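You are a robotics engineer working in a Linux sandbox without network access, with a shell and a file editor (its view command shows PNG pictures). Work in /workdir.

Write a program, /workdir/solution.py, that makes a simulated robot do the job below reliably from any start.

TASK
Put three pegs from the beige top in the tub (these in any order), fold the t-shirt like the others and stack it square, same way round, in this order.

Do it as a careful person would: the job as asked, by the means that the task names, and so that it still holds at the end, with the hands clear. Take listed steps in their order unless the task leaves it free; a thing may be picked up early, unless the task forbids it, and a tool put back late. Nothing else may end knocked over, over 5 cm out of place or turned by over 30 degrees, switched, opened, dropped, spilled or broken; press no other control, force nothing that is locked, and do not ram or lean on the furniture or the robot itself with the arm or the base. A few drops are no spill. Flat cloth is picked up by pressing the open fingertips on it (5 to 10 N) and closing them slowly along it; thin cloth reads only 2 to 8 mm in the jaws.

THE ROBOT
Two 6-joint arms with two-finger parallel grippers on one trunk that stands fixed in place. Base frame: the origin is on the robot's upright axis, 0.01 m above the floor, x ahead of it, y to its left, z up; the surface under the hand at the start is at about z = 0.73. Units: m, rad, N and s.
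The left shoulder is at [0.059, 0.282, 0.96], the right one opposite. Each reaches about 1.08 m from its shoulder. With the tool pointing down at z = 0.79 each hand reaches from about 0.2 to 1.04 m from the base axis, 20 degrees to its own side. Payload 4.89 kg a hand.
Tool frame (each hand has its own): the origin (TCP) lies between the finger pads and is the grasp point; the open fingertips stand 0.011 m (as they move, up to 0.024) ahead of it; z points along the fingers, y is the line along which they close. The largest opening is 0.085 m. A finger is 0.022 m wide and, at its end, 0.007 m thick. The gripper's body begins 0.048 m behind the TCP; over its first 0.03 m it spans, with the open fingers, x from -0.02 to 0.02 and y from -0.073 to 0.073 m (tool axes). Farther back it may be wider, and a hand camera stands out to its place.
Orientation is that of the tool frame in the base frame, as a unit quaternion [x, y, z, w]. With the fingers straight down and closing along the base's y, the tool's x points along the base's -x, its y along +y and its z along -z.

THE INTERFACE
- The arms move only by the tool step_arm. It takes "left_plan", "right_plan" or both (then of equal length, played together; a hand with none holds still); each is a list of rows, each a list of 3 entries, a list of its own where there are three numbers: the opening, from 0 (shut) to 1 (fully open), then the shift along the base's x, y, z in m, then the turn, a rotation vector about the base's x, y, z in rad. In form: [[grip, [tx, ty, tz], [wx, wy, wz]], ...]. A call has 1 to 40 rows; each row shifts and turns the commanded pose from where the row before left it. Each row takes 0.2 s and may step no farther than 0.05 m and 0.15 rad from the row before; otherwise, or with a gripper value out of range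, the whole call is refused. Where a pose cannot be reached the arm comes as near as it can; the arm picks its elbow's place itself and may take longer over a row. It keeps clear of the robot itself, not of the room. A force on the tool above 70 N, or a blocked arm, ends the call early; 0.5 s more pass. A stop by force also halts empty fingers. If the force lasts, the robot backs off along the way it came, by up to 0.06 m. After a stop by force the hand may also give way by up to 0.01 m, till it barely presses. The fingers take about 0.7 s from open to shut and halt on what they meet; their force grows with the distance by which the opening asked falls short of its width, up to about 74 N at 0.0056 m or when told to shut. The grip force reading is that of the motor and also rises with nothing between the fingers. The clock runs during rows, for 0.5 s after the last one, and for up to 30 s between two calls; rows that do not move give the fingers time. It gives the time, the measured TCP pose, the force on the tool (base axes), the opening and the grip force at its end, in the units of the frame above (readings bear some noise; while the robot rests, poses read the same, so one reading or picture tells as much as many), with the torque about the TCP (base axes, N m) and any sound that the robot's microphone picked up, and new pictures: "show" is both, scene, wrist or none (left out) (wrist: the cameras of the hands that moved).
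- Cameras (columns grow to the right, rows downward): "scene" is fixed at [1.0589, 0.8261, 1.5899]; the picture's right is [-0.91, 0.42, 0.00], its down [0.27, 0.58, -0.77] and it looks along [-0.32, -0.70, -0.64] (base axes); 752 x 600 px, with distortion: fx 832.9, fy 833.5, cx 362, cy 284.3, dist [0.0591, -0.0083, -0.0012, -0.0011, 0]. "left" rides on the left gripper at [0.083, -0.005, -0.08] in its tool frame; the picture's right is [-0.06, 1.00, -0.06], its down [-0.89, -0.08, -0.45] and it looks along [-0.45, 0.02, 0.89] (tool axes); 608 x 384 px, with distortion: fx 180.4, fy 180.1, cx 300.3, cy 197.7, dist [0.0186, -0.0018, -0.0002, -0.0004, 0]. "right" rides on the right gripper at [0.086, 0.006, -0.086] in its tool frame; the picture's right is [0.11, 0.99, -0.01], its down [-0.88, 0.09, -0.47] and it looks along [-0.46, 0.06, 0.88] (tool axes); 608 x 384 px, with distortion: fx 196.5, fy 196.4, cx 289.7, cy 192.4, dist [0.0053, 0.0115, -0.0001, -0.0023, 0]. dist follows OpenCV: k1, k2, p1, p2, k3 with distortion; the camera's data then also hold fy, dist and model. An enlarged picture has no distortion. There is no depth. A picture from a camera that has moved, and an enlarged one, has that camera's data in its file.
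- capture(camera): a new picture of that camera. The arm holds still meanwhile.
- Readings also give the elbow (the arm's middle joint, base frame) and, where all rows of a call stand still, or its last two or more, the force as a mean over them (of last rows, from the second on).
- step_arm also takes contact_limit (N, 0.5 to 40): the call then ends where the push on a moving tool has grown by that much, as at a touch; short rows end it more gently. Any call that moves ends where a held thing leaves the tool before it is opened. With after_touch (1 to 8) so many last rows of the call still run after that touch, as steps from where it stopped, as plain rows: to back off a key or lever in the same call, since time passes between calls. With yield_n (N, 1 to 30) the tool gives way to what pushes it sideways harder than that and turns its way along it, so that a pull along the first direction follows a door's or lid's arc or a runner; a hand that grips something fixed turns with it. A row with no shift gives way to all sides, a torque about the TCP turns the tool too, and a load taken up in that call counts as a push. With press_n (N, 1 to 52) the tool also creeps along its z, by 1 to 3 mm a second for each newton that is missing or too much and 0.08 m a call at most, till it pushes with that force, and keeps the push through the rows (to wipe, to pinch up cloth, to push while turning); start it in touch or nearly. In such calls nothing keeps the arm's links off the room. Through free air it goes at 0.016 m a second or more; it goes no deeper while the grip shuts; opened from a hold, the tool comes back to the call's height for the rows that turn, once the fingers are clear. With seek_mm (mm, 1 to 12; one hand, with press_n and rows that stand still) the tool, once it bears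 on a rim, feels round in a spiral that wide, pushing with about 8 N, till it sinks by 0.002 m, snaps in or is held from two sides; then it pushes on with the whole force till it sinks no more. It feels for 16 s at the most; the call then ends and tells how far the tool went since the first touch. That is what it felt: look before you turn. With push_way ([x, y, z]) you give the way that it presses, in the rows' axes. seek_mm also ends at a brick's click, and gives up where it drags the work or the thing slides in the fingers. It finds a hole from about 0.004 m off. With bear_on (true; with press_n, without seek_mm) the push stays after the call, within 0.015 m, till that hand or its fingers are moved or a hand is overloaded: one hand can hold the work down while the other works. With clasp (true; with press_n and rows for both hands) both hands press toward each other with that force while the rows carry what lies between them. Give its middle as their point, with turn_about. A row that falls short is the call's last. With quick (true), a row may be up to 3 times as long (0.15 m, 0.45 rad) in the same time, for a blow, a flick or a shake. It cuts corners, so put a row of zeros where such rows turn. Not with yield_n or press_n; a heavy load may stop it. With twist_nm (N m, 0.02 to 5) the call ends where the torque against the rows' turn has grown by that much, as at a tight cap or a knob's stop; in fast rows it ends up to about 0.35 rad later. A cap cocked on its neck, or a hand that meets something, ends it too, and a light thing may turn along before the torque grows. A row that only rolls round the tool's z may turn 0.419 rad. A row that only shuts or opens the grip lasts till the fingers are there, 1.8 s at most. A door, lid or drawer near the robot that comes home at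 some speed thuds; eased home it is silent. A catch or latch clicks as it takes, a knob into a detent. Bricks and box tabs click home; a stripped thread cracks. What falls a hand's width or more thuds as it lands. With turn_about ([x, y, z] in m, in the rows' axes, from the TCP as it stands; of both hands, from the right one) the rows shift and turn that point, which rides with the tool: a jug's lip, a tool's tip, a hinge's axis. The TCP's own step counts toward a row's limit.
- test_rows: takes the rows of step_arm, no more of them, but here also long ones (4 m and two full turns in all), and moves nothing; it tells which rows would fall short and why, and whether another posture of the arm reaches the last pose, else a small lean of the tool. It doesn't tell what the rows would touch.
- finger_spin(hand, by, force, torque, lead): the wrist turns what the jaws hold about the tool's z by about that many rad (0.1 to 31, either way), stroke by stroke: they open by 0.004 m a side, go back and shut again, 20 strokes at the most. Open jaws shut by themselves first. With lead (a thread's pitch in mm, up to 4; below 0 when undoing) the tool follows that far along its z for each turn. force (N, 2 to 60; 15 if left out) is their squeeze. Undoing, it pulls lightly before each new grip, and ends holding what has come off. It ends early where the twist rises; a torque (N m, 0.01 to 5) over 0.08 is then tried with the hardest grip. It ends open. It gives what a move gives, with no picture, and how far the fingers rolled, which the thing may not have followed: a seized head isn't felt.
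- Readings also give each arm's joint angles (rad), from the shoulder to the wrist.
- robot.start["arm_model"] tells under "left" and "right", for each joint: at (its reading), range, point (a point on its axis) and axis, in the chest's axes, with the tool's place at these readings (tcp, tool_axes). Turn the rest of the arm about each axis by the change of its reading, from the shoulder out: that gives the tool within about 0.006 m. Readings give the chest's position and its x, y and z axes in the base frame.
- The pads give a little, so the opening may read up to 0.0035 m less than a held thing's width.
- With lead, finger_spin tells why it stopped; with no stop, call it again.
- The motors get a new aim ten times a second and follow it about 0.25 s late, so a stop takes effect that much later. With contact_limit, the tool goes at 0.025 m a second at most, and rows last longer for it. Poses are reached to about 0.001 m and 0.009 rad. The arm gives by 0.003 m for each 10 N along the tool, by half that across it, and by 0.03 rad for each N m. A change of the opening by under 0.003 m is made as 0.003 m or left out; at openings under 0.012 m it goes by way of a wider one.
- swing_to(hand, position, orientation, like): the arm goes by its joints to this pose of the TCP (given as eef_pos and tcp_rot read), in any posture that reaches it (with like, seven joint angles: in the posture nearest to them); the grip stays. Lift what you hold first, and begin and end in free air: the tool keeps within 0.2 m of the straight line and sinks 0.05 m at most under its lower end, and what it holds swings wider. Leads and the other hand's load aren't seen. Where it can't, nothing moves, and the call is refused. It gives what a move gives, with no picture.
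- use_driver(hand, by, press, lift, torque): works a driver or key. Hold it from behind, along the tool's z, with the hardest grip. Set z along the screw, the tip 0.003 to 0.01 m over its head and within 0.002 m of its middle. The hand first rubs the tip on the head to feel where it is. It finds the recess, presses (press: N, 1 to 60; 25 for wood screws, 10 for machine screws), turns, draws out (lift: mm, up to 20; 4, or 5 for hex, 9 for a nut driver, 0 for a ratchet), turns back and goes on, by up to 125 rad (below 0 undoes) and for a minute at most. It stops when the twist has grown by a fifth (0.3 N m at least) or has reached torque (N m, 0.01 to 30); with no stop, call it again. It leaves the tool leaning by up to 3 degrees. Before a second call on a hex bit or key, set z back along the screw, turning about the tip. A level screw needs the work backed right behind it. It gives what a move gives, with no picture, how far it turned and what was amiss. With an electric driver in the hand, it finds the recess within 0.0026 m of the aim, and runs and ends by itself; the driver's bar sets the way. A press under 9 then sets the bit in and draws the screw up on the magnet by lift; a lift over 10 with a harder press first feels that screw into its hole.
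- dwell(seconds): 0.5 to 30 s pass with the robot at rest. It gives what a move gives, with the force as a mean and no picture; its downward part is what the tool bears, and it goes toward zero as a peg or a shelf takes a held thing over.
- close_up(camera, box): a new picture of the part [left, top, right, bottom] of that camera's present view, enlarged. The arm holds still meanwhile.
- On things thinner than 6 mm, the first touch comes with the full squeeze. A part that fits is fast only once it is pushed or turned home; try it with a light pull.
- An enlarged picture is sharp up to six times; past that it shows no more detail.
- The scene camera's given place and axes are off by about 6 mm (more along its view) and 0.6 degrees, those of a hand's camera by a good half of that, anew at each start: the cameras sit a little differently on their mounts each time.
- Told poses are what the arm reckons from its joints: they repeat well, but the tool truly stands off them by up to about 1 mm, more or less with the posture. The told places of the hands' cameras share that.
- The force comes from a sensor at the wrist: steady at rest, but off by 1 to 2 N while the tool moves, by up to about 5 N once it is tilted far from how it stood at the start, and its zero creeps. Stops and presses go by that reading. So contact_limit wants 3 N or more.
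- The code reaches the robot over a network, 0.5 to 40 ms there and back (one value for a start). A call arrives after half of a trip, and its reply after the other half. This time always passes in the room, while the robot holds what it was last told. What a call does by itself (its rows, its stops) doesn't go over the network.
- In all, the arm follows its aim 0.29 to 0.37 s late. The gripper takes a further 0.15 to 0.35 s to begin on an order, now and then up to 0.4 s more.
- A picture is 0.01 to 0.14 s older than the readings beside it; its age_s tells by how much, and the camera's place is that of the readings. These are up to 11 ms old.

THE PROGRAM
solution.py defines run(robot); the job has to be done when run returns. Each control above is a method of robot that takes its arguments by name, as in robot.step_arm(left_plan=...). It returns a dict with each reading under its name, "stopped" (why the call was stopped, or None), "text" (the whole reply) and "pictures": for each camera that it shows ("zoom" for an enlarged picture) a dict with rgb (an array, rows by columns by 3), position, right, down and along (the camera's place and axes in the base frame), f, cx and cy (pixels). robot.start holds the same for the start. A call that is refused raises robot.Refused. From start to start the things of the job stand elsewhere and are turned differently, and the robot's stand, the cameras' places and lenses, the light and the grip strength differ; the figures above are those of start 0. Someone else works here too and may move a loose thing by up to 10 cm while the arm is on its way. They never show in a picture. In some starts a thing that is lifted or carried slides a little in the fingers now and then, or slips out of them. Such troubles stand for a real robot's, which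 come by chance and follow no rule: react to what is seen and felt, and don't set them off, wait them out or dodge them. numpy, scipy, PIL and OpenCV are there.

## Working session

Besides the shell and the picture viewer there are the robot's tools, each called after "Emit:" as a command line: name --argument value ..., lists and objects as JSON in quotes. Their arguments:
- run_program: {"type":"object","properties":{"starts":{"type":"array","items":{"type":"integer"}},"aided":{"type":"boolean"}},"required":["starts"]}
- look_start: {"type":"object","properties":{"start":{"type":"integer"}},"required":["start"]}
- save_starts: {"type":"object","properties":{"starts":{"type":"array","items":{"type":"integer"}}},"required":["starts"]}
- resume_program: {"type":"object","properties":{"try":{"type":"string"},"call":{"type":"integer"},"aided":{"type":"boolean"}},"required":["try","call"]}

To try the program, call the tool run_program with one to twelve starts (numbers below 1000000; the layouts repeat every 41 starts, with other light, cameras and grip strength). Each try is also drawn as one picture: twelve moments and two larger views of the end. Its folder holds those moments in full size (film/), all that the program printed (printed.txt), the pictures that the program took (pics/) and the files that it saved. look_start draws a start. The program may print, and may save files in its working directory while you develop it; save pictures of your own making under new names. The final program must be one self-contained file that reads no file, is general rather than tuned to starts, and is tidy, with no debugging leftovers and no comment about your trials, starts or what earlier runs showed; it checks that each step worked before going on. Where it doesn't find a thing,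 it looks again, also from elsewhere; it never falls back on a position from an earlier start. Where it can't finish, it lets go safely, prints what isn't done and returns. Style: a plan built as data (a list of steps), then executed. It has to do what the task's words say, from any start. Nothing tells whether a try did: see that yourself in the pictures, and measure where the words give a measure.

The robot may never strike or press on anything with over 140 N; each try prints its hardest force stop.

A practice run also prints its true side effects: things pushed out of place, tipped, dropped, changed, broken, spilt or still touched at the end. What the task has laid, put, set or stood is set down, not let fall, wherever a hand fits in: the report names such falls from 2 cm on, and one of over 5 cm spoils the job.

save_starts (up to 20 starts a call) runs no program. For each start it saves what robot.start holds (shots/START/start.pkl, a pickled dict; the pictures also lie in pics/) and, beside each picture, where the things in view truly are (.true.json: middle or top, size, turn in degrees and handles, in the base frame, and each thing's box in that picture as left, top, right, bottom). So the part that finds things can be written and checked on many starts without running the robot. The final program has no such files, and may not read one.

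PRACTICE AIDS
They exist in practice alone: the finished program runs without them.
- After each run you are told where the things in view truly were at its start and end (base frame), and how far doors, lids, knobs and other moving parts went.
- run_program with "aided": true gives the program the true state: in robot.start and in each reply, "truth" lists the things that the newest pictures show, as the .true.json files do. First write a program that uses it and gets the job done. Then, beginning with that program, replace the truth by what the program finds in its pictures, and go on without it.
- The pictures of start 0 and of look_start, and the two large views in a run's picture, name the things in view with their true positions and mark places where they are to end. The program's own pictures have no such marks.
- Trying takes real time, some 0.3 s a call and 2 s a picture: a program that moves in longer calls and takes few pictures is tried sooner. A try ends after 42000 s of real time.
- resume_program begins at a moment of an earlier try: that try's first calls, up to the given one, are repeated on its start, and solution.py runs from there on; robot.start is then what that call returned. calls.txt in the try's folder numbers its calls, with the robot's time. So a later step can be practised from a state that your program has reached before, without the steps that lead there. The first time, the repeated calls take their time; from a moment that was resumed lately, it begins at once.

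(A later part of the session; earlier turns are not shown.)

View /workdir/pics/m0.png

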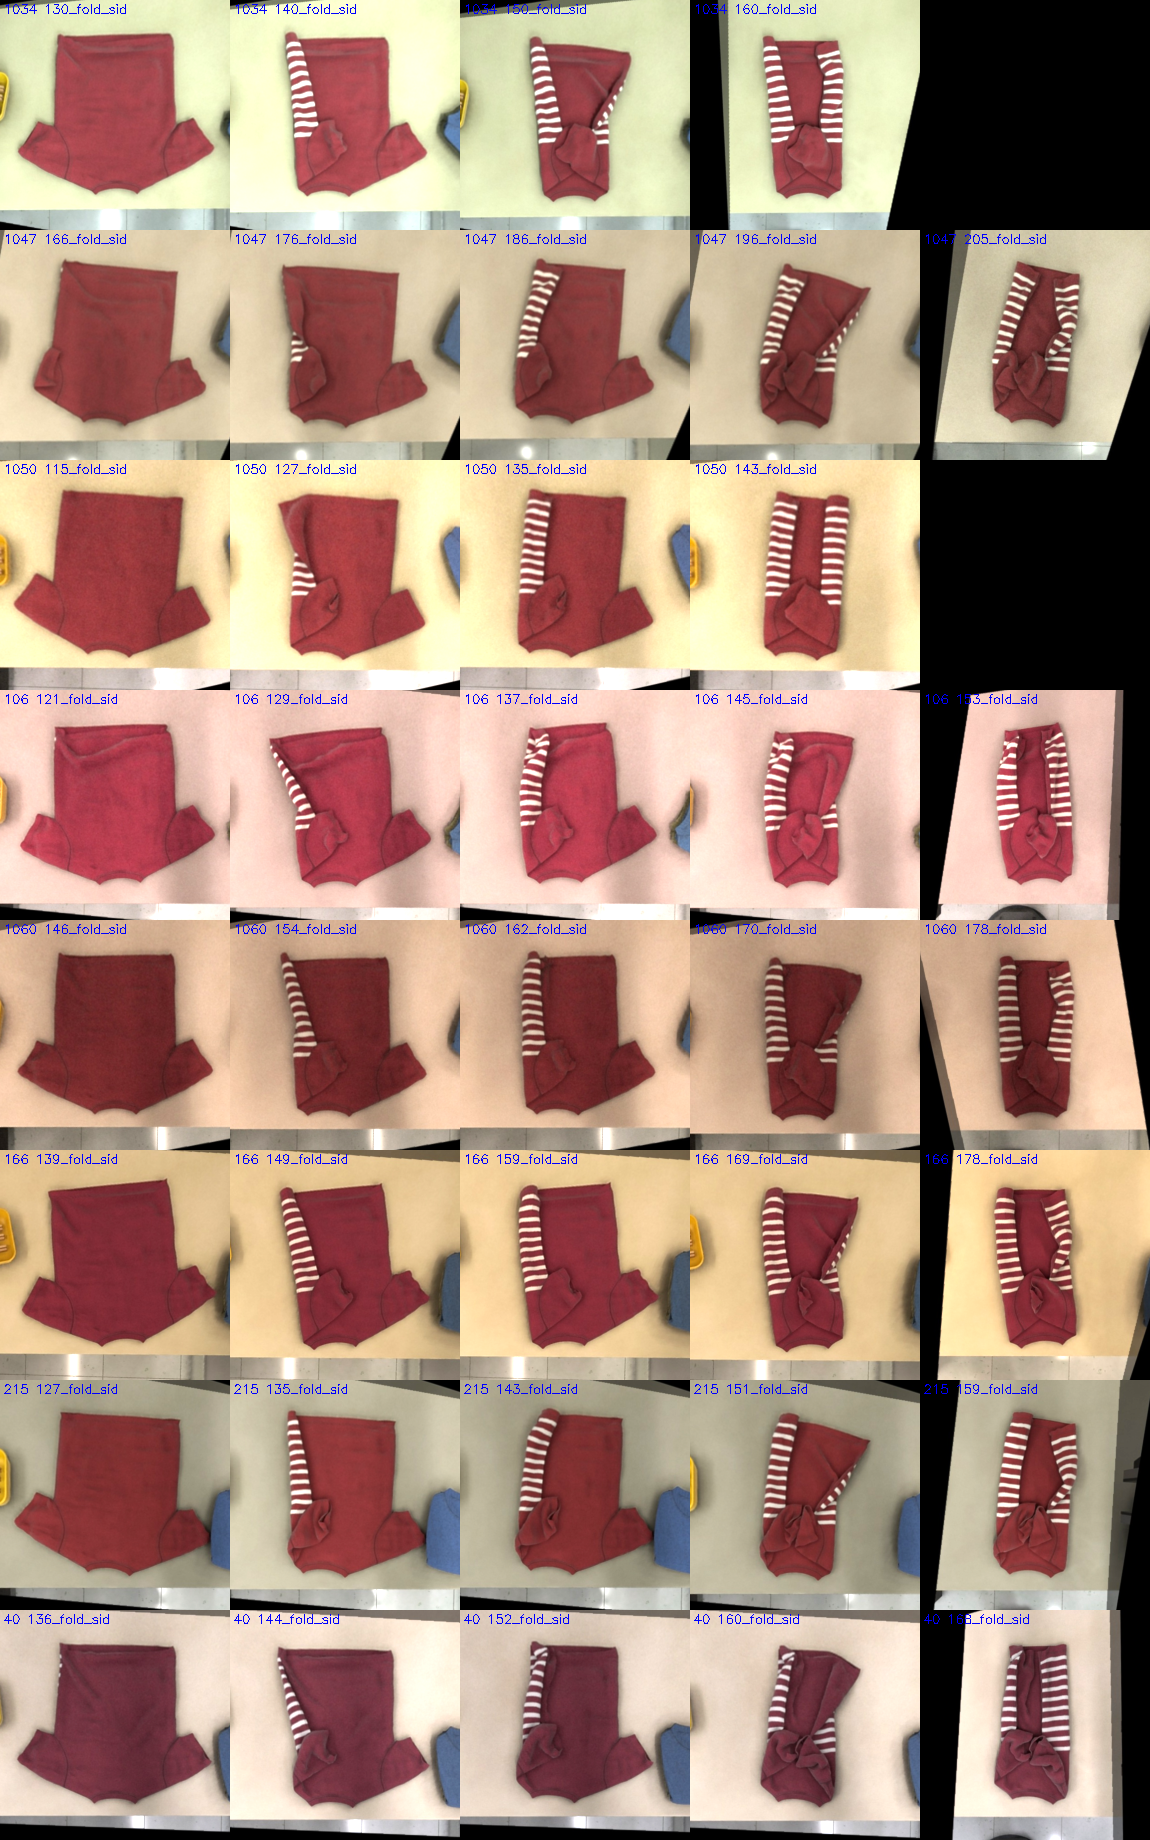

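```bash
cd /workdir && wc -l src/*.py && cat src/d_job.py
```

```text
  177 src/a_geom.py
  369 src/b_see.py
  174 src/c_arms.py
  708 src/d_job.py
 1428 total


# ---------------------------------------------------------------- the job

PEGS = 3
TUB_HEIGHT = 0.03
PILE_HEIGHT = 0.036
HEM_GRIP = HALF_BODY - 0.02     # each hand holds the hem this far from its middle
CUFF_GRIP = 0.118               # a cuff is taken this far down the shirt, near its top corner
OPEN_CUFF = 0.193               # an open sleeve reaches at least this far from the middle
OPEN_HEM = 0.103                # and an open corner of the hem this far
SLIDE_OFF = 0.035               # opened fingers slide this far to leave the hem
HEM_IN_REACH = 0.205            # for the last fold the hem is drawn this near to the table's edge
OVERHANG = 0.046                # the folded shirt is slid this far over the table's edge
PARTED = 0.05                   # the jaws part this far to leave it on the pile


class Job:
    """What is known of the table and the things on it, and the steps of the work."""

    def __init__(self, robot):
        self.arms = Arms(robot)
        self.z = 0.74           # the table's height, until it has been felt
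        self.table = None       # origin on the near edge, u across the table
        self.shirt_at = None    # the middle of the shirt while it lies face up
        self.tub = None
        self.pile = None
        self.lie = None         # how the shirt lies: origin at its collar or fold, u to its hem
        self.packet = None      # the folded shirt

    # ------------------------------------------------------------ looking

    def travel(self, hand, pose, gap=None):
        self.arms.travel(hand, pose, self.z + 0.09, gap)

    def view(self, hand, points, height, zoom=True):
        """A top view of the region round the points, taken from where the hand is."""
        z, centre = self.z + height, (points.min(0) + points.max(0)) / 2
        picture = self.arms.picture(hand, points if zoom else None, z)
        half = np.ptp(points, axis=0).max() / 2 + 0.1
        return TopView(picture, self.arms.mounts[hand], centre, z, half, table=self.table)

    def look(self, points, height=0.003, zoom=True, **wishes):
        """The same, taken from above the points."""
        hand, pose = self.arms.viewpoint(points, self.z + height, **wishes)
        self.travel(hand, pose)
        return self.view(hand, points, height, zoom)

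    def find(self, thing, points, height=0.003, **wishes):
        """Looks till a thing shows whole: first where it is expected, then round about."""
        middle = points.mean(0)
        elsewhere = [Frame(middle, 0).box(-0.2, 0.2, y - 0.25, y + 0.25) for y in (0, 0.2, -0.2)]
        for attempt in range(6):
            view = self.look(points, height, zoom=attempt == 0, **wishes)
            blob = getattr(view, thing)()
            if view.whole(blob):
                return view, blob
            wishes = {"hands": wishes.get("hands", HANDS)}
            if blob is not None:
                points = bounding_box(view.xy[blob], 0.0).corners(0.05)
            elif elsewhere:
                points = elsewhere.pop(0)
        raise Trouble(f"the {thing} cannot be seen")

    def find_tub(self, near, **wishes):
        region = Frame(near, self.table.yaw).box(-0.1, 0.1, -0.1, 0.1)
        view, blob = self.find("tub", region, TUB_HEIGHT, **wishes)
        self.tub = fit_box(view.outline(blob), self.tub.frame.yaw if self.tub else self.table.yaw)
        return view

    def find_pile(self, near):
        region = Frame(near, self.table.yaw).box(-0.14, 0.14, -0.14, 0.14)
        self.pile = fit_pile(*self.find("pile", region, PILE_HEIGHT - 0.006, hands=("right",)))

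    def find_edge(self, guess, depth, turns, above):
        region = guess.box(-depth, 0.02, -0.22, 0.22)
        for rise in (0.26, 0.34, 0.42):
            view = self.look(region, 0, zoom=False, above=above, lowest=rise)
            edge = find_table_edge(view, guess, depth, turns)
            if edge:
                return edge
        raise Trouble("the table's edge cannot be seen")

    def survey(self):
        """Finds the table's edges and height, trues the cameras and finds tub and pile."""
        ahead = Frame((0.83, self.arms.pose("right")[1] + 0.08), 0)
        view, blob = self.find("shirt", ahead.box(-0.26, 0.24, -0.3, 0.3))
        self.shirt_at = view.xy[blob].mean(0)
        hem = Frame((view.xy[blob][:, 0].min(), self.shirt_at[1]), 0)
        turns = np.radians(np.arange(-25, 25.1, 0.5))
        self.table = self.find_edge(hem.moved(0.06), 0.2, turns, hem.at(0.04, 0))
        self.feel_table()
        for hand in HANDS:
            self.true_camera(hand)
        self.table = self.find_edge(self.table.moved(0.04), 0.1, turns / 5, self.table.at(0.04, 0))
        by_wall = self.table.moved(0.25, -0.42, np.pi / 2)
        self.arms.fence = self.find_edge(by_wall, 0.3, [0], self.table.at(0.2, -0.2))
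        note("fence", self.table.local(self.arms.fence.origin))
        self.find_pile(self.shirt_at - 0.32 * self.table.v)
        self.find_tub(self.shirt_at + 0.29 * self.table.v)

    def feel_table(self):
        """Touches a bare spot to learn the table's height."""
        view = self.look(self.table.box(0, 0.2, 0, 0.36), zoom=False)
        room = ndimage.distance_transform_edt(view.bare()) * view.cell
        detour = np.linalg.norm(view.xy - self.table.at(0.05, 0.2), axis=-1)
        spot = view.peak(np.minimum(room, 0.045) - 0.1 * detour)
        hand, (pose,) = handiest(lambda hand: [make_pose(spot, self.z + 0.035, 0)])
        self.travel(hand, pose, gap=0.0)
        if not self.arms.move(hand, shifted(pose, z=-0.07), speed=0.02, contact_limit=4):
            raise Trouble("the table was not felt")
        self.z = self.arms.pose(hand)[2] - 0.001

    def true_camera(self, hand):
        """Looks at one place from four sides to learn how the camera really sits."""
        centre = self.table.at(0.1, 0.08 if hand == "left" else -0.02)
        region = Frame(centre, self.table.yaw).box(-0.07, 0.07, -0.11, 0.11)
        pictures = []
        for yaw, lowest in ((-1.6, 0.24), (-0.5, 0.38), (0.5, 0.2), (1.6, 0.3)):
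            self.travel(*self.arms.viewpoint(region, self.z, (hand,), yaws=[yaw * SIDE[hand]], lowest=lowest))
            pictures.append(self.arms.raw_picture(hand))
        self.arms.mounts[hand].calibrate(pictures, centre, self.z + 0.005, self.table)

    # ------------------------------------------------------------ pegs

    def stow_pegs(self):
        """Lays pegs side by side in the tub till all three show in it."""
        laid = 0
        for _ in range(10):
            inside = find_springs(self.find_tub(self.tub.frame.origin), self.tub)
            note("springs", len(inside), "laid", laid)
            if min(laid, len(inside)) >= PEGS:
                return
            peg = self.loose_peg()
            if peg is None:
                break
            hand = min(HANDS, key=lambda hand: max(length(place - shoulder(hand)[:2])
                                                   for place in (peg.origin, self.tub.frame.origin)))
            taken = self.tub.frame.local(inside)[:, 0]
            slot = max((0.021, 0.0, -0.021), key=lambda u: np.abs(taken - u).min(initial=0.014))
            if self.take_peg(hand, peg) and self.lay_peg(hand, slot):
                laid += 1
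        if peg or max(laid, len(inside)) < PEGS:
            raise Trouble("not all three pegs are in the tub")

    def loose_peg(self):
        """Looks the table over, beginning at the tub, till a peg shows."""
        beside = self.table.moved(0, self.table.local(self.tub.frame.origin)[1])
        for u, v in ((0.1, -0.08), (0.1, 0.08), (0.28, -0.14), (0.3, 0.08), (0.1, -0.28), (0.3, -0.32)):
            view = self.look(beside.moved(u, v).box(-0.11, 0.11, -0.13, 0.13), 0.008)
            pegs = [peg for peg in find_pegs(view, self.tub) if beside.local(peg.origin)[1] < 0.22]
            if pegs:
                return max(pegs, key=lambda peg: length(peg.origin - self.tub.frame.origin))
        return None

    def peg_pose(self, hand, xy, height, yaw):
        yaw = nearest_turn(yaw, -SIDE[hand] * 0.9)
        pose = leaned(hand, make_pose(xy, self.z + 0.06, yaw), heading(yaw), most=0.3)
        pose[2] = self.z + height + FINGER / 2 * np.sin(length(pose[4:]))
        return leaned(hand, pose)

    def take_peg(self, hand, peg):
        """Looks again from close above, then takes the peg; tells whether it is held."""
        for _ in range(3):
            over = leaned(hand, shifted(self.peg_pose(hand, peg.origin, 0, peg.yaw), z=0.09))
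            self.travel(hand, over, gap=0.026)
            bars = find_pegs(self.view(hand, peg.box(-0.06, 0.06, -0.08, 0.08), 0.008), self.tub)
            if not bars:
                return False
            expected = peg.origin
            peg = min(bars, key=lambda bar: length(bar.origin - expected))
            if length(peg.origin - expected) < 0.008:
                break
        if self.jaw_room(peg) < 0.009 and self.jaw_room(peg.moved(0, 0, np.pi / 2)) > OPEN / 2:
            self.draw_peg_clear(hand, peg)
            return False
        grasp = self.peg_pose(hand, peg.origin, 0.003, peg.yaw)
        self.shut_on_peg(hand, grasp, np.clip(2 * self.jaw_room(peg) - 0.006, 0.019, 0.026), 0.007)
        self.arms.move(hand, leaned(hand, shifted(grasp, z=0.042)), speed=0.12)
        return self.holds_peg(hand)

    def jaw_room(self, frame):
        """How far a finger may open along a frame's v before it would land on the tub's rim."""
        u, v = np.abs(frame.local(self.tub.border())).T
        return np.min(v, where=u < FINGER / 2 + 0.002, initial=0.1) - 0.011

    def shut_on_peg(self, hand, grasp, gap, shut):
        self.arms.move(hand, shifted(grasp, z=0.038), gap=gap)
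        self.arms.move(hand, grasp, speed=0.025, contact_limit=6)
        if self.arms.pose(hand)[2] < grasp[2] + 0.005:
            self.arms.set_jaws([hand], shut)

    def draw_peg_clear(self, hand, peg):
        """Takes a peg that lies close along the tub by its ends and draws it away."""
        grasp = self.peg_pose(hand, peg.origin, -0.003, peg.yaw + np.pi / 2)
        self.shut_on_peg(hand, grasp, OPEN, 0.064)
        away = -0.022 * np.sign(peg.local(self.tub.frame.origin)[1]) * peg.v
        self.arms.move(hand, shifted(self.arms.pose(hand), away, 0.001), speed=0.05)
        self.let_go([hand], gap=OPEN)

    def holds_peg(self, hand):
        return 0 < self.arms.asked_gap[hand] < 0.009 < self.arms.gap(hand) < 0.02

    def lay_peg(self, hand, slot):
        """Carries the peg low over the rim and, if the tub is still there, sets it on its floor."""
        for _ in range(4):
            tub = self.tub
            rest = self.peg_pose(hand, tub.frame.at(slot, 0), 0.008, tub.frame.yaw + np.pi / 2)
            over = leaned(hand, shifted(rest, z=0.037))
            self.arms.move(hand, over)
            if not self.holds_peg(hand):
                return False
            view = self.view(hand, tub.corners(0.04), TUB_HEIGHT, zoom=False)
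            yellow = view.morph(view.yellow, cv2.MORPH_OPEN, 0.012)
            within = view.area(yellow & view.inside(tub.corners()))
            astray = view.area(yellow & ~view.inside(tub.corners(0.008)))
            note("yellow", within, astray)
            if within > 0.001 and astray < 0.1 * within:
                self.arms.move(hand, rest, speed=0.025, contact_limit=4)
                if self.arms.pose(hand)[2] < rest[2] + 0.015:
                    self.arms.set_jaws([hand], 0.019)
                    self.arms.move(hand, over, speed=0.12)
                    return True
                self.arms.move(hand, over, speed=0.12)
            self.find_tub(tub.frame.origin, hands=(hand,))
        raise Trouble("a peg could not be set in the tub")

    # ------------------------------------------------------------ handling cloth

    def pinch_pose(self, hand, xy, closing, near_yaw=0.0, dip=0.0):
        """Fingertips on the cloth, the jaws closing along a way; dip lowers the hind finger."""
        yaw = nearest_turn(bearing(closing) + np.pi / 2, near_yaw)
        pose = make_pose(xy, self.z + 0.004, yaw, dip * closing)
        pose = leaned(hand, pose, heading(yaw), span=EASY_STRETCH)
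        return leaned(hand, shifted(pose, z=FINGER / 2 * np.sin(length(pose[4:]))), most=1.0)

    def pinch(self, poses, gap, toward):
        """Scoops up an edge of the cloth with each hand at its pose; tells whether all hold some."""
        empty = list(poses)
        if len(poses) == 1:
            self.travel(empty[0], shifted(poses[empty[0]], z=0.025), gap=gap)
        else:
            for hand in HANDS:
                self.arms.park(hand, self.z + 0.09)
            self.arms.follow({hand: [leaned(hand, shifted(poses[hand], z=0.08))] for hand in HANDS}, gap=gap)
        for force in (6, 8, 10):
            self.arms.follow({hand: [shifted(poses[hand], z=0.006)] for hand in empty})
            self.arms.press_and_shut(empty, force, toward)
            empty = [hand for hand in empty if not self.holds_cloth(hand)]
            if not empty:
                return True
            gap += 0.006
            self.arms.follow({hand: [shifted(pose, z=0.025) for pose in (self.arms.pose(hand), poses[hand])]
                              for hand in empty})
            self.arms.set_jaws(empty, gap)
        self.let_go(list(poses))
        return False

    def holds_cloth(self, *hands):
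        return all(self.arms.asked_gap[hand] < 0.001 < self.arms.gap(hand) < 0.015 for hand in hands)

    def let_go(self, hands, slide=None, height=0.005, gap=0.018):
        """Opens the jaws and rises; a slide at some height off the cloth's edge uncurls that edge."""
        self.arms.set_jaws(hands, gap)
        paths = {}
        for hand in hands:
            off = self.arms.pose(hand)
            if slide is not None:
                off = skimming(leaned(hand, shifted(off, slide)), gap, self.z + height)
            paths[hand] = [off, leaned(hand, shifted(off, z=0.06), most=1.0)]
        self.arms.follow(paths, speed=0.12)

    def slide(self, spot, height, shift):
        """Slides the shirt over the table under the open fingertips."""
        lie = self.lie
        hand, ends = handiest(lambda hand: [self.pinch_pose(hand, xy, lie.v) for xy in (spot, spot + shift)])
        lean = max((pose[4:] for pose in ends), key=length)
        over = make_pose(spot, self.z + height, nearest_turn(lie.yaw, 0), lean)
        self.travel(hand, over, gap=0.07)
        self.arms.move(hand, shifted(over, z=-height - 0.01), speed=0.025, contact_limit=3)
        end = shifted(self.arms.pose(hand), shift)
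        self.arms.move(hand, end, leaned(hand, shifted(end, z=0.06)), speed=0.07)
        self.lie = Frame(lie.origin + shift, lie.yaw)

    def comb(self, *ends):
        """Draws the fingertips along just above the flat shirt, which rolls open a flap lying on it."""
< truncated lines 293-440 >
...in."""
        view, blob = self.find("shirt", self.lie.box(-0.03, 0.39, -half_width, half_width), 0.008,
                               above=self.lie.at(0.16, 0), lowest=0.3)
        edge = self.lie.local(view.outline(blob))
        hem = edge[edge[:, 0] > 0.3, 1]
        if not hem.min(initial=0) < 0 < hem.max(initial=0):
            raise Trouble("the shirt no longer lies straight")
        return edge

    def fold_sides(self):
        """Turns in whatever lies beyond the fold lines, and looks after each move."""
        edge = self.outline(CUFF_TOP[1] + 0.03)
        for side, part in product((1, -1), (self.sleeve_fold, self.flap_fold, self.hem_fold)):
            for attempt in range(1 if part == self.flap_fold else 4):
                fold = part(side, edge * [1, side])
                if fold is None:
                    break
                if attempt == 3:
                    raise Trouble("the sides do not stay folded")
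                self.turn_in(side, *fold)
                edge = self.outline(np.abs(edge[:, 1]).max() + 0.03)
                note("strip", part.__name__, np.round(1000 * spans(edge, (0.04, 0.11, 0.18, 0.26, 0.33))).astype(int).tolist())
        self.lie = fit_folded(self.lie.world(edge), self.lie.yaw).near_end()

    def sleeve_fold(self, side, points):
        """Where and how deeply to take a sleeve that is still out, where to lay it, and how high to go."""
        upper = points[points[:, 0] < 0.19]
        cuff = spans(points, [CUFF_GRIP])[0, 1]
        u, v = (CUFF_GRIP, cuff) if cuff > 0.115 else upper[upper[:, 1].argmax()]
        if v < 0.11:
            return None
        v = min(v, self.room(self.lie, side, u - 0.025, u + 0.025) - 0.033)
        line = self.pile.width / 2 + (0.013 if side > 0 else 0.004)
        slack = np.interp(v, (0.14, 0.19), (0.0, 0.012))
        bite = np.clip(v - HALF_BODY, 0.014, 0.026)
        return (u, v), bite, (u, 2 * line - v + bite + slack), max(v - bite - 0.078, 0.045)

    def flap_fold(self, _side, points):
        """The same for a hem corner that has come only part of the way; it is taken by its very end."""
        end, (_, v) = hem_corner(points)
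        if not 0.088 < v < OPEN_HEM:
            return None
        return (end - 0.008, v), 0.036, (end - 0.02, self.pile.width - HALF_BODY + 0.03), 0.005

    def hem_fold(self, _side, points):
        """The same for a hem corner that has not come along with its sleeve."""
        end, (u, v) = hem_corner(points)
        if v < OPEN_HEM:
            return None
        return (u, v), 0.024, (end - 0.025, self.pile.width - HALF_BODY + 0.024), 0.04

    def turn_in(self, side, edge, bite, goal, rise):
        """Scoops up the cloth at a point of its edge and lays it over toward the middle."""
        lie, gap = self.lie, bite + 0.01
        inward = -side * lie.v
        spot = lie.at(edge[0], side * (edge[1] - bite + gap / 2))
        end = make_pose(lie.at(goal[0], side * goal[1]), self.z + 0.03, lie.yaw, -0.8 * inward)
        hand, (grasp, _) = handiest(lambda hand: [self.pinch_pose(hand, spot, inward, dip=0.05), end])
        note("turn_in", hand, np.round(lie.local(lie.origin + grasp[4:]), 2), np.round(lie.local(lie.origin + leaned(hand, end)[4:]), 2))
        if not self.pinch({hand: grasp}, gap, inward):
            return
        held = self.arms.pose(hand)
        arc = [shifted(held + (end - held) * (1 - cos) / 2, 0.17 * rise * sin * inward, rise * sin)
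               for cos, sin in heading(np.linspace(0, np.pi, 9)[1:]).T]
        self.arms.move(hand, *[leaned(hand, pose) for pose in arc], speed=0.14)
        self.let_go([hand], 0.045 * inward, 0.012)

    def shoulder_pose(self, hand, grip, frame, u, height, lean=0.0):
        """A grip is how far down the shirt and how far aside the hand holds its shoulder."""
        deeper, v = grip
        pose = make_pose(frame.at(u + (deeper if lean >= 0 else -deeper), v), self.z + height,
                         frame.yaw - SIDE[hand] * np.pi / 2, lean * frame.u - 0.08 * SIDE[hand] * frame.v)
        return leaned(hand, leaned(hand, pose, frame.v, most=0.3 + abs(lean)), frame.u)

    def carry_shoulders(self, grips, frame, stations):
        """Takes both shoulders through stations (u, height, lean); tells whether they are still held."""
        self.arms.follow({hand: [self.shoulder_pose(hand, grip, frame, *station) for station in stations]
                          for hand, grip in grips.items()}, speed=0.12)
        return self.holds_cloth(*HANDS)

    def take_shoulders(self):
        """Takes the strip by the corners beside its collar and gives each hand's grip."""
        for _ in range(4):
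            points = self.lie.world(self.outline(0.12))
            lie = self.lie = fit_folded(points, self.lie.yaw).near_end()
            margin = self.table.local(lie.origin)[0]
            if margin < 0.008:
                self.slide(lie.at(0.24, 0), 0.03, (0.03 - margin) * lie.u)
                continue
            edge = lie.local(points)
            asides = spans(edge, [0.045])[0, ::-1] + [-0.014, 0.014]
            slants = np.clip(spans(edge[:, ::-1], asides)[:, 0] - 0.009, 0, 0.03)
            grips = dict(zip(HANDS, zip(slants, asides)))
            note("grips", grips)
            poses = {hand: self.shoulder_pose(hand, grips[hand], lie, 0.016, 0.006, 0.06) for hand in HANDS}
            if self.pinch(poses, 0.044, lie.u):
                if self.carry_shoulders(grips, lie, [(0.025, 0.02)]):
                    return grips
                self.let_go(HANDS, -0.02 * lie.u)
        raise Trouble("the shoulders were not caught")

    def fold_half(self):
        """Lays the shoulders over on the hem, by a low way that keeps the sleeves from swinging open."""
        grips = self.take_shoulders()
        taut = (grips["left"][1] - grips["right"][1]) / 2 + 0.002
        grips = {hand: (grips[hand][0], SIDE[hand] * taut) for hand in HANDS}
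        hem = self.lie.moved(HEM_IN_REACH - self.table.local(self.lie.origin)[0])
        if not self.carry_shoulders(grips, hem, [(-0.315, 0.03), (-0.255, 0.11), (-0.2, 0.14)]):
            raise Trouble("a shoulder slipped from the fingers")
        hem = self.find_hem(hem)
        self.carry_shoulders(grips, hem, [(-0.122, 0.123, -0.1), (-0.062, 0.087, -0.3),
                                          (-0.025, 0.054, -0.4), (-0.017, 0.035, -0.4)])
        self.let_go(HANDS, 0.05 * hem.u, 0.016, gap=0.025)
        self.lie = hem.moved(-0.155)
        self.packet = self.look_at_packet()
        if np.abs(np.subtract(self.packet[1:], self.pile[1:])).max() > 0.04:
            raise Trouble("the shirt has not folded to the size of the others")

    def find_hem(self, expected):
        """The middle of the strip's hem; each hand's camera sees the corner on its side."""
        corners = []
        for hand in HANDS:
            view = self.view(hand, expected.box(-0.08, 0.04, -0.1, 0.1), 0.008, zoom=False)
            blob = view.shirt()
            if blob is None:
                return expected
            points = expected.local(view.outline(blob)) * [1, SIDE[hand]]
            end = spans(points[:, ::-1], [0.04])[0, 1]
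            corners.append((end, SIDE[hand] * spans(points, [end - 0.03])[0, 1]))
        note("hem", corners)
        u, v = np.clip(np.mean(corners, 0), -0.025, 0.025)
        return expected.moved(u, v, v / 0.2)

    def look_at_packet(self):
        region = self.lie.box(-0.03, 0.21, -0.12, 0.12)
        view, blob = self.find("shirt", region, 0.016, hands=("right",), lowest=0.3)
        packet = fit_folded(view.outline(blob), self.lie.yaw)
        self.lie = packet.near_end()
        note("packet", packet[1:], self.table.local(self.lie.origin), self.lie.yaw - self.table.yaw)
        return packet

    # ------------------------------------------------------------ stacking

    def stacking_ways(self, overhang, skew, pitch, steep):
        """Poses to take the packet by its fold, lift it over the pile, lay it down and leave it.

        The hand is turned by skew against the packet.  It points below the level by pitch
        as it takes hold and by steep as it lets go.  The packet hangs from the fingers, so
        it is lowered beyond the pile's collar end and laid back over the pile in an arc.
        Cloth bulges round the lower finger, so that one stays put as the jaws part and is
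        then drawn out along its length.
        """
        def at(frame, u, height, nose_down, back=0.0):
            level = make_pose((0, 0), 0, frame.yaw + skew - np.pi / 2, np.pi / 2 * heading(frame.yaw + skew))
            turned = pose_of(np.zeros(3), Rotation.from_rotvec([*(nose_down * frame.v), 0]) * attitude(level))
            place = frame.at(u, 0.015 * np.sin(skew)) - back * heading(frame.yaw + skew * np.cos(nose_down))
            return make_pose(place, self.z + height, nearest_turn(turned[3], level[3], 2 * np.pi), turned[4:])

        lie, pile, top = self.lie, self.pile.frame, PILE_HEIGHT
        bite = min(overhang - 0.003 - FINGER / 2 * abs(np.sin(skew)), 0.042)
        end = bite - self.pile.length / 2 - 0.002
        beyond = 0.115 + 0.035 * max(steep - 0.8, 0)
        take = [at(lie, bite, 0.12, pitch, bite + 0.02),
                at(lie, bite, 0.014, pitch, bite + 0.02),
                at(lie, bite, 0.014, pitch)]
        lift = [at(lie, bite + 0.02, 0.075, pitch),
                at(lie, bite + 0.05, top + 0.19, pitch),
                at(pile, beyond, top + 0.19, steep - 0.22)]
        lay = [at(pile, beyond, top + 0.12, steep - 0.19),
               at(pile, 0.06, top + 0.102, steep - 0.15),
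               at(pile, 0.01, top + 0.078, steep - 0.1),
               at(pile, end + 0.02, top + 0.046, steep),
               at(pile, end, top + 0.022, steep)]
        ahead, high = end + PARTED / 2 * np.sin(steep), top + 0.022 + PARTED / 2 * max(np.cos(steep), 0.3)
        back, up = (bite + 0.025) * heading(min(steep, 1.3))
        leave = [at(pile, ahead, high, steep),
                 at(pile, ahead, high + up, steep, back),
                 at(pile, ahead, top + 0.15, max(steep, 1.2), back)]
        return take, lift, lay, leave

    def choose_ways(self, overhang):
        """The straightest and most level ways of stacking that the arm can follow."""
        choices = product(np.arange(-3, 3) * 0.15, (0.12, 0.27, 0.42), (0.44, 0.8, 1.1, 1.3, 1.5, 1.65, 1.8))
        for choice in sorted(choices, key=lambda choice: np.abs(choice) @ [1, 1.1, 0.7]):
            ways = self.stacking_ways(overhang, *choice)
            if self.arms.can_follow("right", [pose for way in ways for pose in way]):
                note("choice", choice, overhang)
                return ways
        raise Trouble("the arm cannot bring the shirt to the pile")

    def take_packet(self):
        """Slides the fold out over the table's edge and takes it by its faces; gives the ways on."""
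        for _ in range(4):
            overhang = -self.table.local(self.lie.origin)[0]
            if overhang < 0.025:
                self.slide(self.lie.at(0.08, 0), 0.045, (overhang - OVERHANG) * self.lie.u)
            seen = self.look_at_packet()
            self.lie = seen.frame.moved(seen.length / 2 - max(seen.length, self.packet.length - 0.006))
            overhang = -self.table.local(self.lie.origin)[0]
            if overhang < 0.025:
                continue
            take, *ways_on = self.choose_ways(overhang)
            self.arms.move("right", *take[:2], gap=OPEN)
            self.arms.move("right", take[2], speed=0.06)
            self.arms.set_jaws(["right"], 0)
            if self.holds_cloth("right"):
                return ways_on
            self.arms.set_jaws(["right"], OPEN)
            self.arms.move("right", take[1], take[0])
        raise Trouble("the folded shirt was not caught")

    def stack(self):
        self.find_pile(self.pile.frame.origin)
        lift, lay, leave = self.take_packet()
        self.arms.move("right", *lift, speed=0.14)
        if not self.holds_cloth("right"):
            raise Trouble("the folded shirt slipped from the fingers")
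        self.arms.move("right", *lay, speed=0.08)
        self.arms.open_while_moving("right", leave[0], PARTED)
        self.arms.move("right", *leave[1:], speed=0.08)

    def check_stack(self):
        """Sees that the laid shirt is a rectangle with its edges on those of the pile."""
        pile = self.pile
        view, blob = self.find("shirt", pile.corners(0.04), PILE_HEIGHT + 0.018, hands=("right",), lowest=0.3)
        edge = pile.frame.local(view.outline(blob))
        beyond = np.array([-edge.min(0), edge.max(0)]) - [pile.length / 2, pile.width / 2]
        note("result", np.round(fit_folded(edge, 0)[1:], 3), np.round(1000 * beyond.T.ravel()), round(fit_folded(edge, 0).frame.yaw, 2), "pile", np.round(pile[1:], 3))
        laid, filled = fit_folded(edge, 0), view.area(blob) / np.ptp(edge, axis=0).prod()
        jutting = np.abs(laid.frame.local(edge)[:, 1]).max() - laid.width / 2
        if np.abs(beyond).max() > 0.025 or jutting > 0.015 or filled < 0.76:
            raise Trouble("the shirt does not lie square on the pile")
        print(f"The shirt is stacked, its edges within {1000 * np.abs(beyond).max():.0f} mm of the pile's.")

    def stand_clear(self):
        """Sets down on the table whatever is still held and takes the hands away."""
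        arms = self.arms
        held = {hand: arms.pose(hand) for hand in HANDS if self.holds_peg(hand) or self.holds_cloth(hand)}
        if held and self.table:
            shift = max(0.0, *(0.2 - self.table.local(pose[:2])[0] for pose in held.values())) * self.table.u
            ways = {hand: [leaned(hand, shifted(pose, shift, drop)) for drop in (0, self.z + 0.008 - pose[2])]
                    for hand, pose in held.items()}
            arms.follow(ways, contact_limit=5)
            self.let_go(list(held), gap=0.025)
        for hand in HANDS:
            arms.park(hand, self.z + 0.15)


PLAN = [
    ("look the table over", Job.survey),
    ("put the three pegs in the tub", Job.stow_pegs),
    ("open out the shirt's hem", Job.open_hem),
    ("open out its cuffs", Job.open_cuffs),
    ("turn the shirt face down", Job.turn_over),
    ("lay it clear for folding", Job.settle),
    ("spread its sleeves", Job.spread_sleeves),
    ("fold its sides in", Job.fold_sides),
    ("fold the collar over to the hem", Job.fold_half),
    ("stack the shirt on the pile", Job.stack),
    ("make sure that it lies square", Job.check_stack),
]


def run(robot):
    job = Job(robot)
    for index, (_, step) in enumerate(PLAN):
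        try:
            step(job)
        except (Trouble, ValueError, robot.Refused) as trouble:
            print(f"Stopped: {trouble}. Not done: {'; '.join(name for name, _ in PLAN[index:])}.")
            break
    try:
        job.stand_clear()
    except (Trouble, robot.Refused) as trouble:
        print(f"The hands could not be taken clear: {trouble}.")
```

```bash
cd /workdir && cat src/c_arms.py
```

```text
# ---------------------------------------------------------------- the arms

class Arms:
    """Moves the hands through poses and takes pictures with their cameras."""

    def __init__(self, robot):
        self.robot, self.reading = robot, robot.start
        self.asked_gap = {hand: min(self.gap(hand), OPEN) for hand in HANDS}
        self.mounts = {hand: Mount(self.raw_picture(hand), *self.tool(hand)) for hand in HANDS}
        self.fence = None       # the table's end by the wall; u points away from the wall

    def tool(self, hand):
        return (np.array(self.reading[hand + "_eef_pos"]),
                Rotation.from_quat(self.reading[hand + "_tcp_rot"]))

    def pose(self, hand):
        """Where the hand is; the joints tell which way round the wrist is wound."""
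        pose, joints = pose_of(*self.tool(hand)), self.reading[hand + "_joint angles"]
        pose[3] = nearest_turn(pose[3], SIDE[hand] * (joints[-1] - joints[0]), 2 * np.pi)
        return pose

    def gap(self, hand):
        return self.reading[hand + "_finger_gap"]

    def raw_picture(self, hand):
        return self.robot.capture(camera=hand)["pictures"][hand]

    def picture(self, hand, around=None, z=None):
        """What a hand's camera sees, enlarged round some points if they are given."""
        mount = self.mounts[hand]
        if around is None:
            return mount.corrected(self.raw_picture(hand))
        tcp, rotation = self.tool(hand)
        points = np.column_stack([around, np.full(len(around), z)])
        rays = (rotation.inv().apply(points - tcp) - mount.place) @ mount.axes.T
        pixels = mount.lens["f"] * rays[:, :2] / rays[:, 2:] + [mount.lens["cx"], mount.lens["cy"]]
        full = np.array([mount.columns, mount.rows])
        share = max(((np.ptp(pixels, axis=0) + 24) / full).max(), 0.25)
        if share > 0.85:
            return mount.corrected(self.raw_picture(hand))
        low = np.clip((pixels.min(0) + pixels.max(0) - share * full) / 2, 0, (1 - share) * full)
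        box = [int(edge) for edge in (*low, *(low + share * full))]
        return mount.corrected(self.robot.close_up(camera=hand, box=box)["pictures"]["zoom"])

    def _play(self, rows, **options):
        """Plays rows; tells whether a touch that was asked for ended them."""
        self.reading = self.robot.step_arm(**{hand + "_plan": rows[hand] for hand in rows}, **options)
        reason = self.reading["stopped"] or ""
        touched = "as was asked" in reason
        if reason and not touched and "left the tool" not in reason:
            raise Trouble("an arm met something in its way")
        return touched

    def _row(self, hand, shift=(0, 0, 0), turn=(0, 0, 0)):
        return [float(np.clip(self.asked_gap[hand] / OPEN, 0, 1)),
                [float(x) for x in shift], [float(x) for x in turn]]

    def _rows(self, hand, track):
        return [self._row(hand, tcp_of(b) - tcp_of(a), (attitude(b) * attitude(a).inv()).as_rotvec())
                for a, b in zip(track, track[1:])]

    def clear_of_wall(self, hand, tip, fingers):
        pan, out, _ = arm_shape(hand, tip, fingers)
        outermost = shoulder(hand)[:2] + (np.maximum(out, UPPER_ARM) * heading(pan)).T
        return self.fence is None or self.fence.local(outermost)[..., 0] > WALL_MARGIN

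    def can_follow(self, hand, poses):
        if not all(self.clear_of_wall(hand, pose[:3], fingers_of(pose)) for pose in poses):
            return False
        rows = self._rows(hand, [*np.linspace(self.pose(hand), poses[0], 6), *poses[1:]])
        return "fall short" not in self.robot.test_rows(**{hand + "_plan": rows})["text"]

    def follow(self, paths, speed=0.22, gap=None, **options):
        """Takes the hands in step through their poses; tells whether a touch ended the move."""
        hands, goals = list(paths), np.array(list(zip(*paths.values())))
        if gap is not None:
            self.asked_gap.update({hand: gap for hand in hands})
        while len(goals):
            track, legs = [np.array([self.pose(hand) for hand in hands])], [0]
            for leg, goal in enumerate(goals):
                shift = max(length(way[:3]) for way in goal - track[-1])
                turn = max(abs(way[3]) + length(way[4:]) for way in goal - track[-1])
                count = 1 + int(max(shift / (speed * ROW_TIME), turn / ROW_TURN))
                track.extend(np.linspace(track[-1], goal, count + 1)[1:])
                legs += [leg] * (count - 1) + [leg + 1]
            track = np.array(track[:MOST_ROWS + 1])
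            rows = {hand: self._rows(hand, track[:, i]) for i, hand in enumerate(hands)}
            if self._play(rows, **options):
                return True
            off = np.linalg.norm(track[..., :3] - [self.pose(hand)[:3] for hand in hands], axis=-1).max(1)
            if self.reading["stopped"]:     # what was held is gone: the move goes on
                goals = goals[legs[off.argmin()]:]
            elif off[-1] > 0.012:           # a pose is out of reach: on to the next one
                goals = goals[legs[max(off.argmin() - 1, 0)] + 1:]
            else:
                goals = goals[legs[len(track) - 1]:]
        return False

    def move(self, hand, *poses, **options):
        return self.follow({hand: poses}, **options)

    def set_jaws(self, hands, gap):
        self.asked_gap.update({hand: gap for hand in hands})
        self._play({hand: [self._row(hand)] for hand in hands})

    def open_while_moving(self, hand, pose, gap):
        """Opens the jaws in step with a short move, so that one finger can stay where it is."""
        rows = [self._row(hand), *self._rows(hand, np.linspace(self.pose(hand), pose, 7))]
        for index, row in enumerate(rows):
            row[0] = min((index + 2) / len(rows), 1.0) * gap / OPEN
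        self.asked_gap[hand] = gap
        self._play({hand: rows})

    def press_and_shut(self, hands, force, toward):
        """Presses the open fingertips down; the finger on one side stays put and the other comes to it."""
        rows = {}
        for hand in hands:
            rows[hand] = [self._row(hand)] * 5
            opening = self.asked_gap[hand]
            gaps, step = np.linspace(opening, 0, int(opening / 0.006) + 2, retstep=True)
            for gap in gaps[1:]:
                self.asked_gap[hand] = gap
                rows[hand].append(self._row(hand, (*(-step / 2 * toward), 0)))
            rows[hand] += [self._row(hand)] * 5
        self._play(rows, press_n=force, push_way=[0, 0, -1])

    def travel(self, hand, pose, clear_z, gap=None):
        """Takes one hand to a pose by a way no lower than clear_z, the other standing aside."""
        self.park(OTHER[hand], clear_z)
        self._hop(hand, pose, clear_z, gap)

    def park(self, hand, clear_z):
        rest = make_pose((0.5, {"left": 0.46, "right": -0.4}[hand]), 1.06, -SIDE[hand] * 0.8)
        if length(self.pose(hand)[:3] - rest[:3]) > 0.02:
            self._hop(hand, rest, clear_z, None)

    def _hop(self, hand, pose, clear_z, gap):
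        ends = (self.pose(hand), pose)
        raised = [leaned(hand, shifted(end, z=clear_z - end[2])) for end in ends if end[2] < clear_z - 0.005]
        self.move(hand, *raised, pose, gap=gap)

    def viewpoint(self, points, z, hands=HANDS, above=None, yaws=None, lowest=0.2):
        """The hand and pose from which all points show, as nearly from above as can be."""
        middle = np.mean(points, 0)
        above = middle if above is None else above
        rings = np.vstack([middle + share * (points - middle) for share in (1, 0.87, 0.74)])
        targets = np.column_stack([rings, np.full(len(rings), z)])
        best = (np.inf, None, None)
        for hand in hands:
            mount = self.mounts[hand]
            toward = Frame(above, bearing(above - shoulder(hand)[:2]))
            back, aside, height = (grid.ravel() for grid in np.meshgrid(
                np.arange(-0.03, 0.31, 0.03), [-0.05, 0, 0.05], np.arange(lowest, 0.58, 0.035)))
            eyes = np.column_stack([toward.at(-back, aside), z + height])
            price = 2 * np.hypot(back, aside) / height + height
            now = self.pose(hand)
            for yaw, out, over in product(np.radians(np.arange(-120, 121, 30)) if yaws is None else yaws,
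                                          (-0.15, 0, 0.15, 0.3, 0.45), (-0.17, 0, 0.17)):
                lean = out * toward.u + over * toward.v
                tool = attitude(make_pose((0, 0), 0, yaw, lean)).as_matrix()
                tips = eyes + tool @ ([0, 0, TIP] - mount.place)
                hidden = ~mount.shows((targets - eyes[:, None]) @ tool @ mount.axes.T, 10)
                cost = (price + 3 * hidden.sum(1) + 0.2 * np.linalg.norm(tips - now[:3], axis=1)
                        + 0.03 * abs(yaw - now[3]) + 0.1 * length(lean))
                cost[~((stretch(hand, tips, tool[:, 2]) < STRETCH - 0.01) & (tips[:, 2] > z + 0.085)
                       & self.clear_of_wall(hand, tips, tool[:, 2]))] = np.inf
                if cost.min() < best[0]:
                    tip = tips[cost.argmin()]
                    best = (cost.min(), hand, make_pose(tip, tip[2], yaw, lean))
        if best[1] is None:
            raise Trouble("no hand can get a view of the work")
        return best[1:]
```

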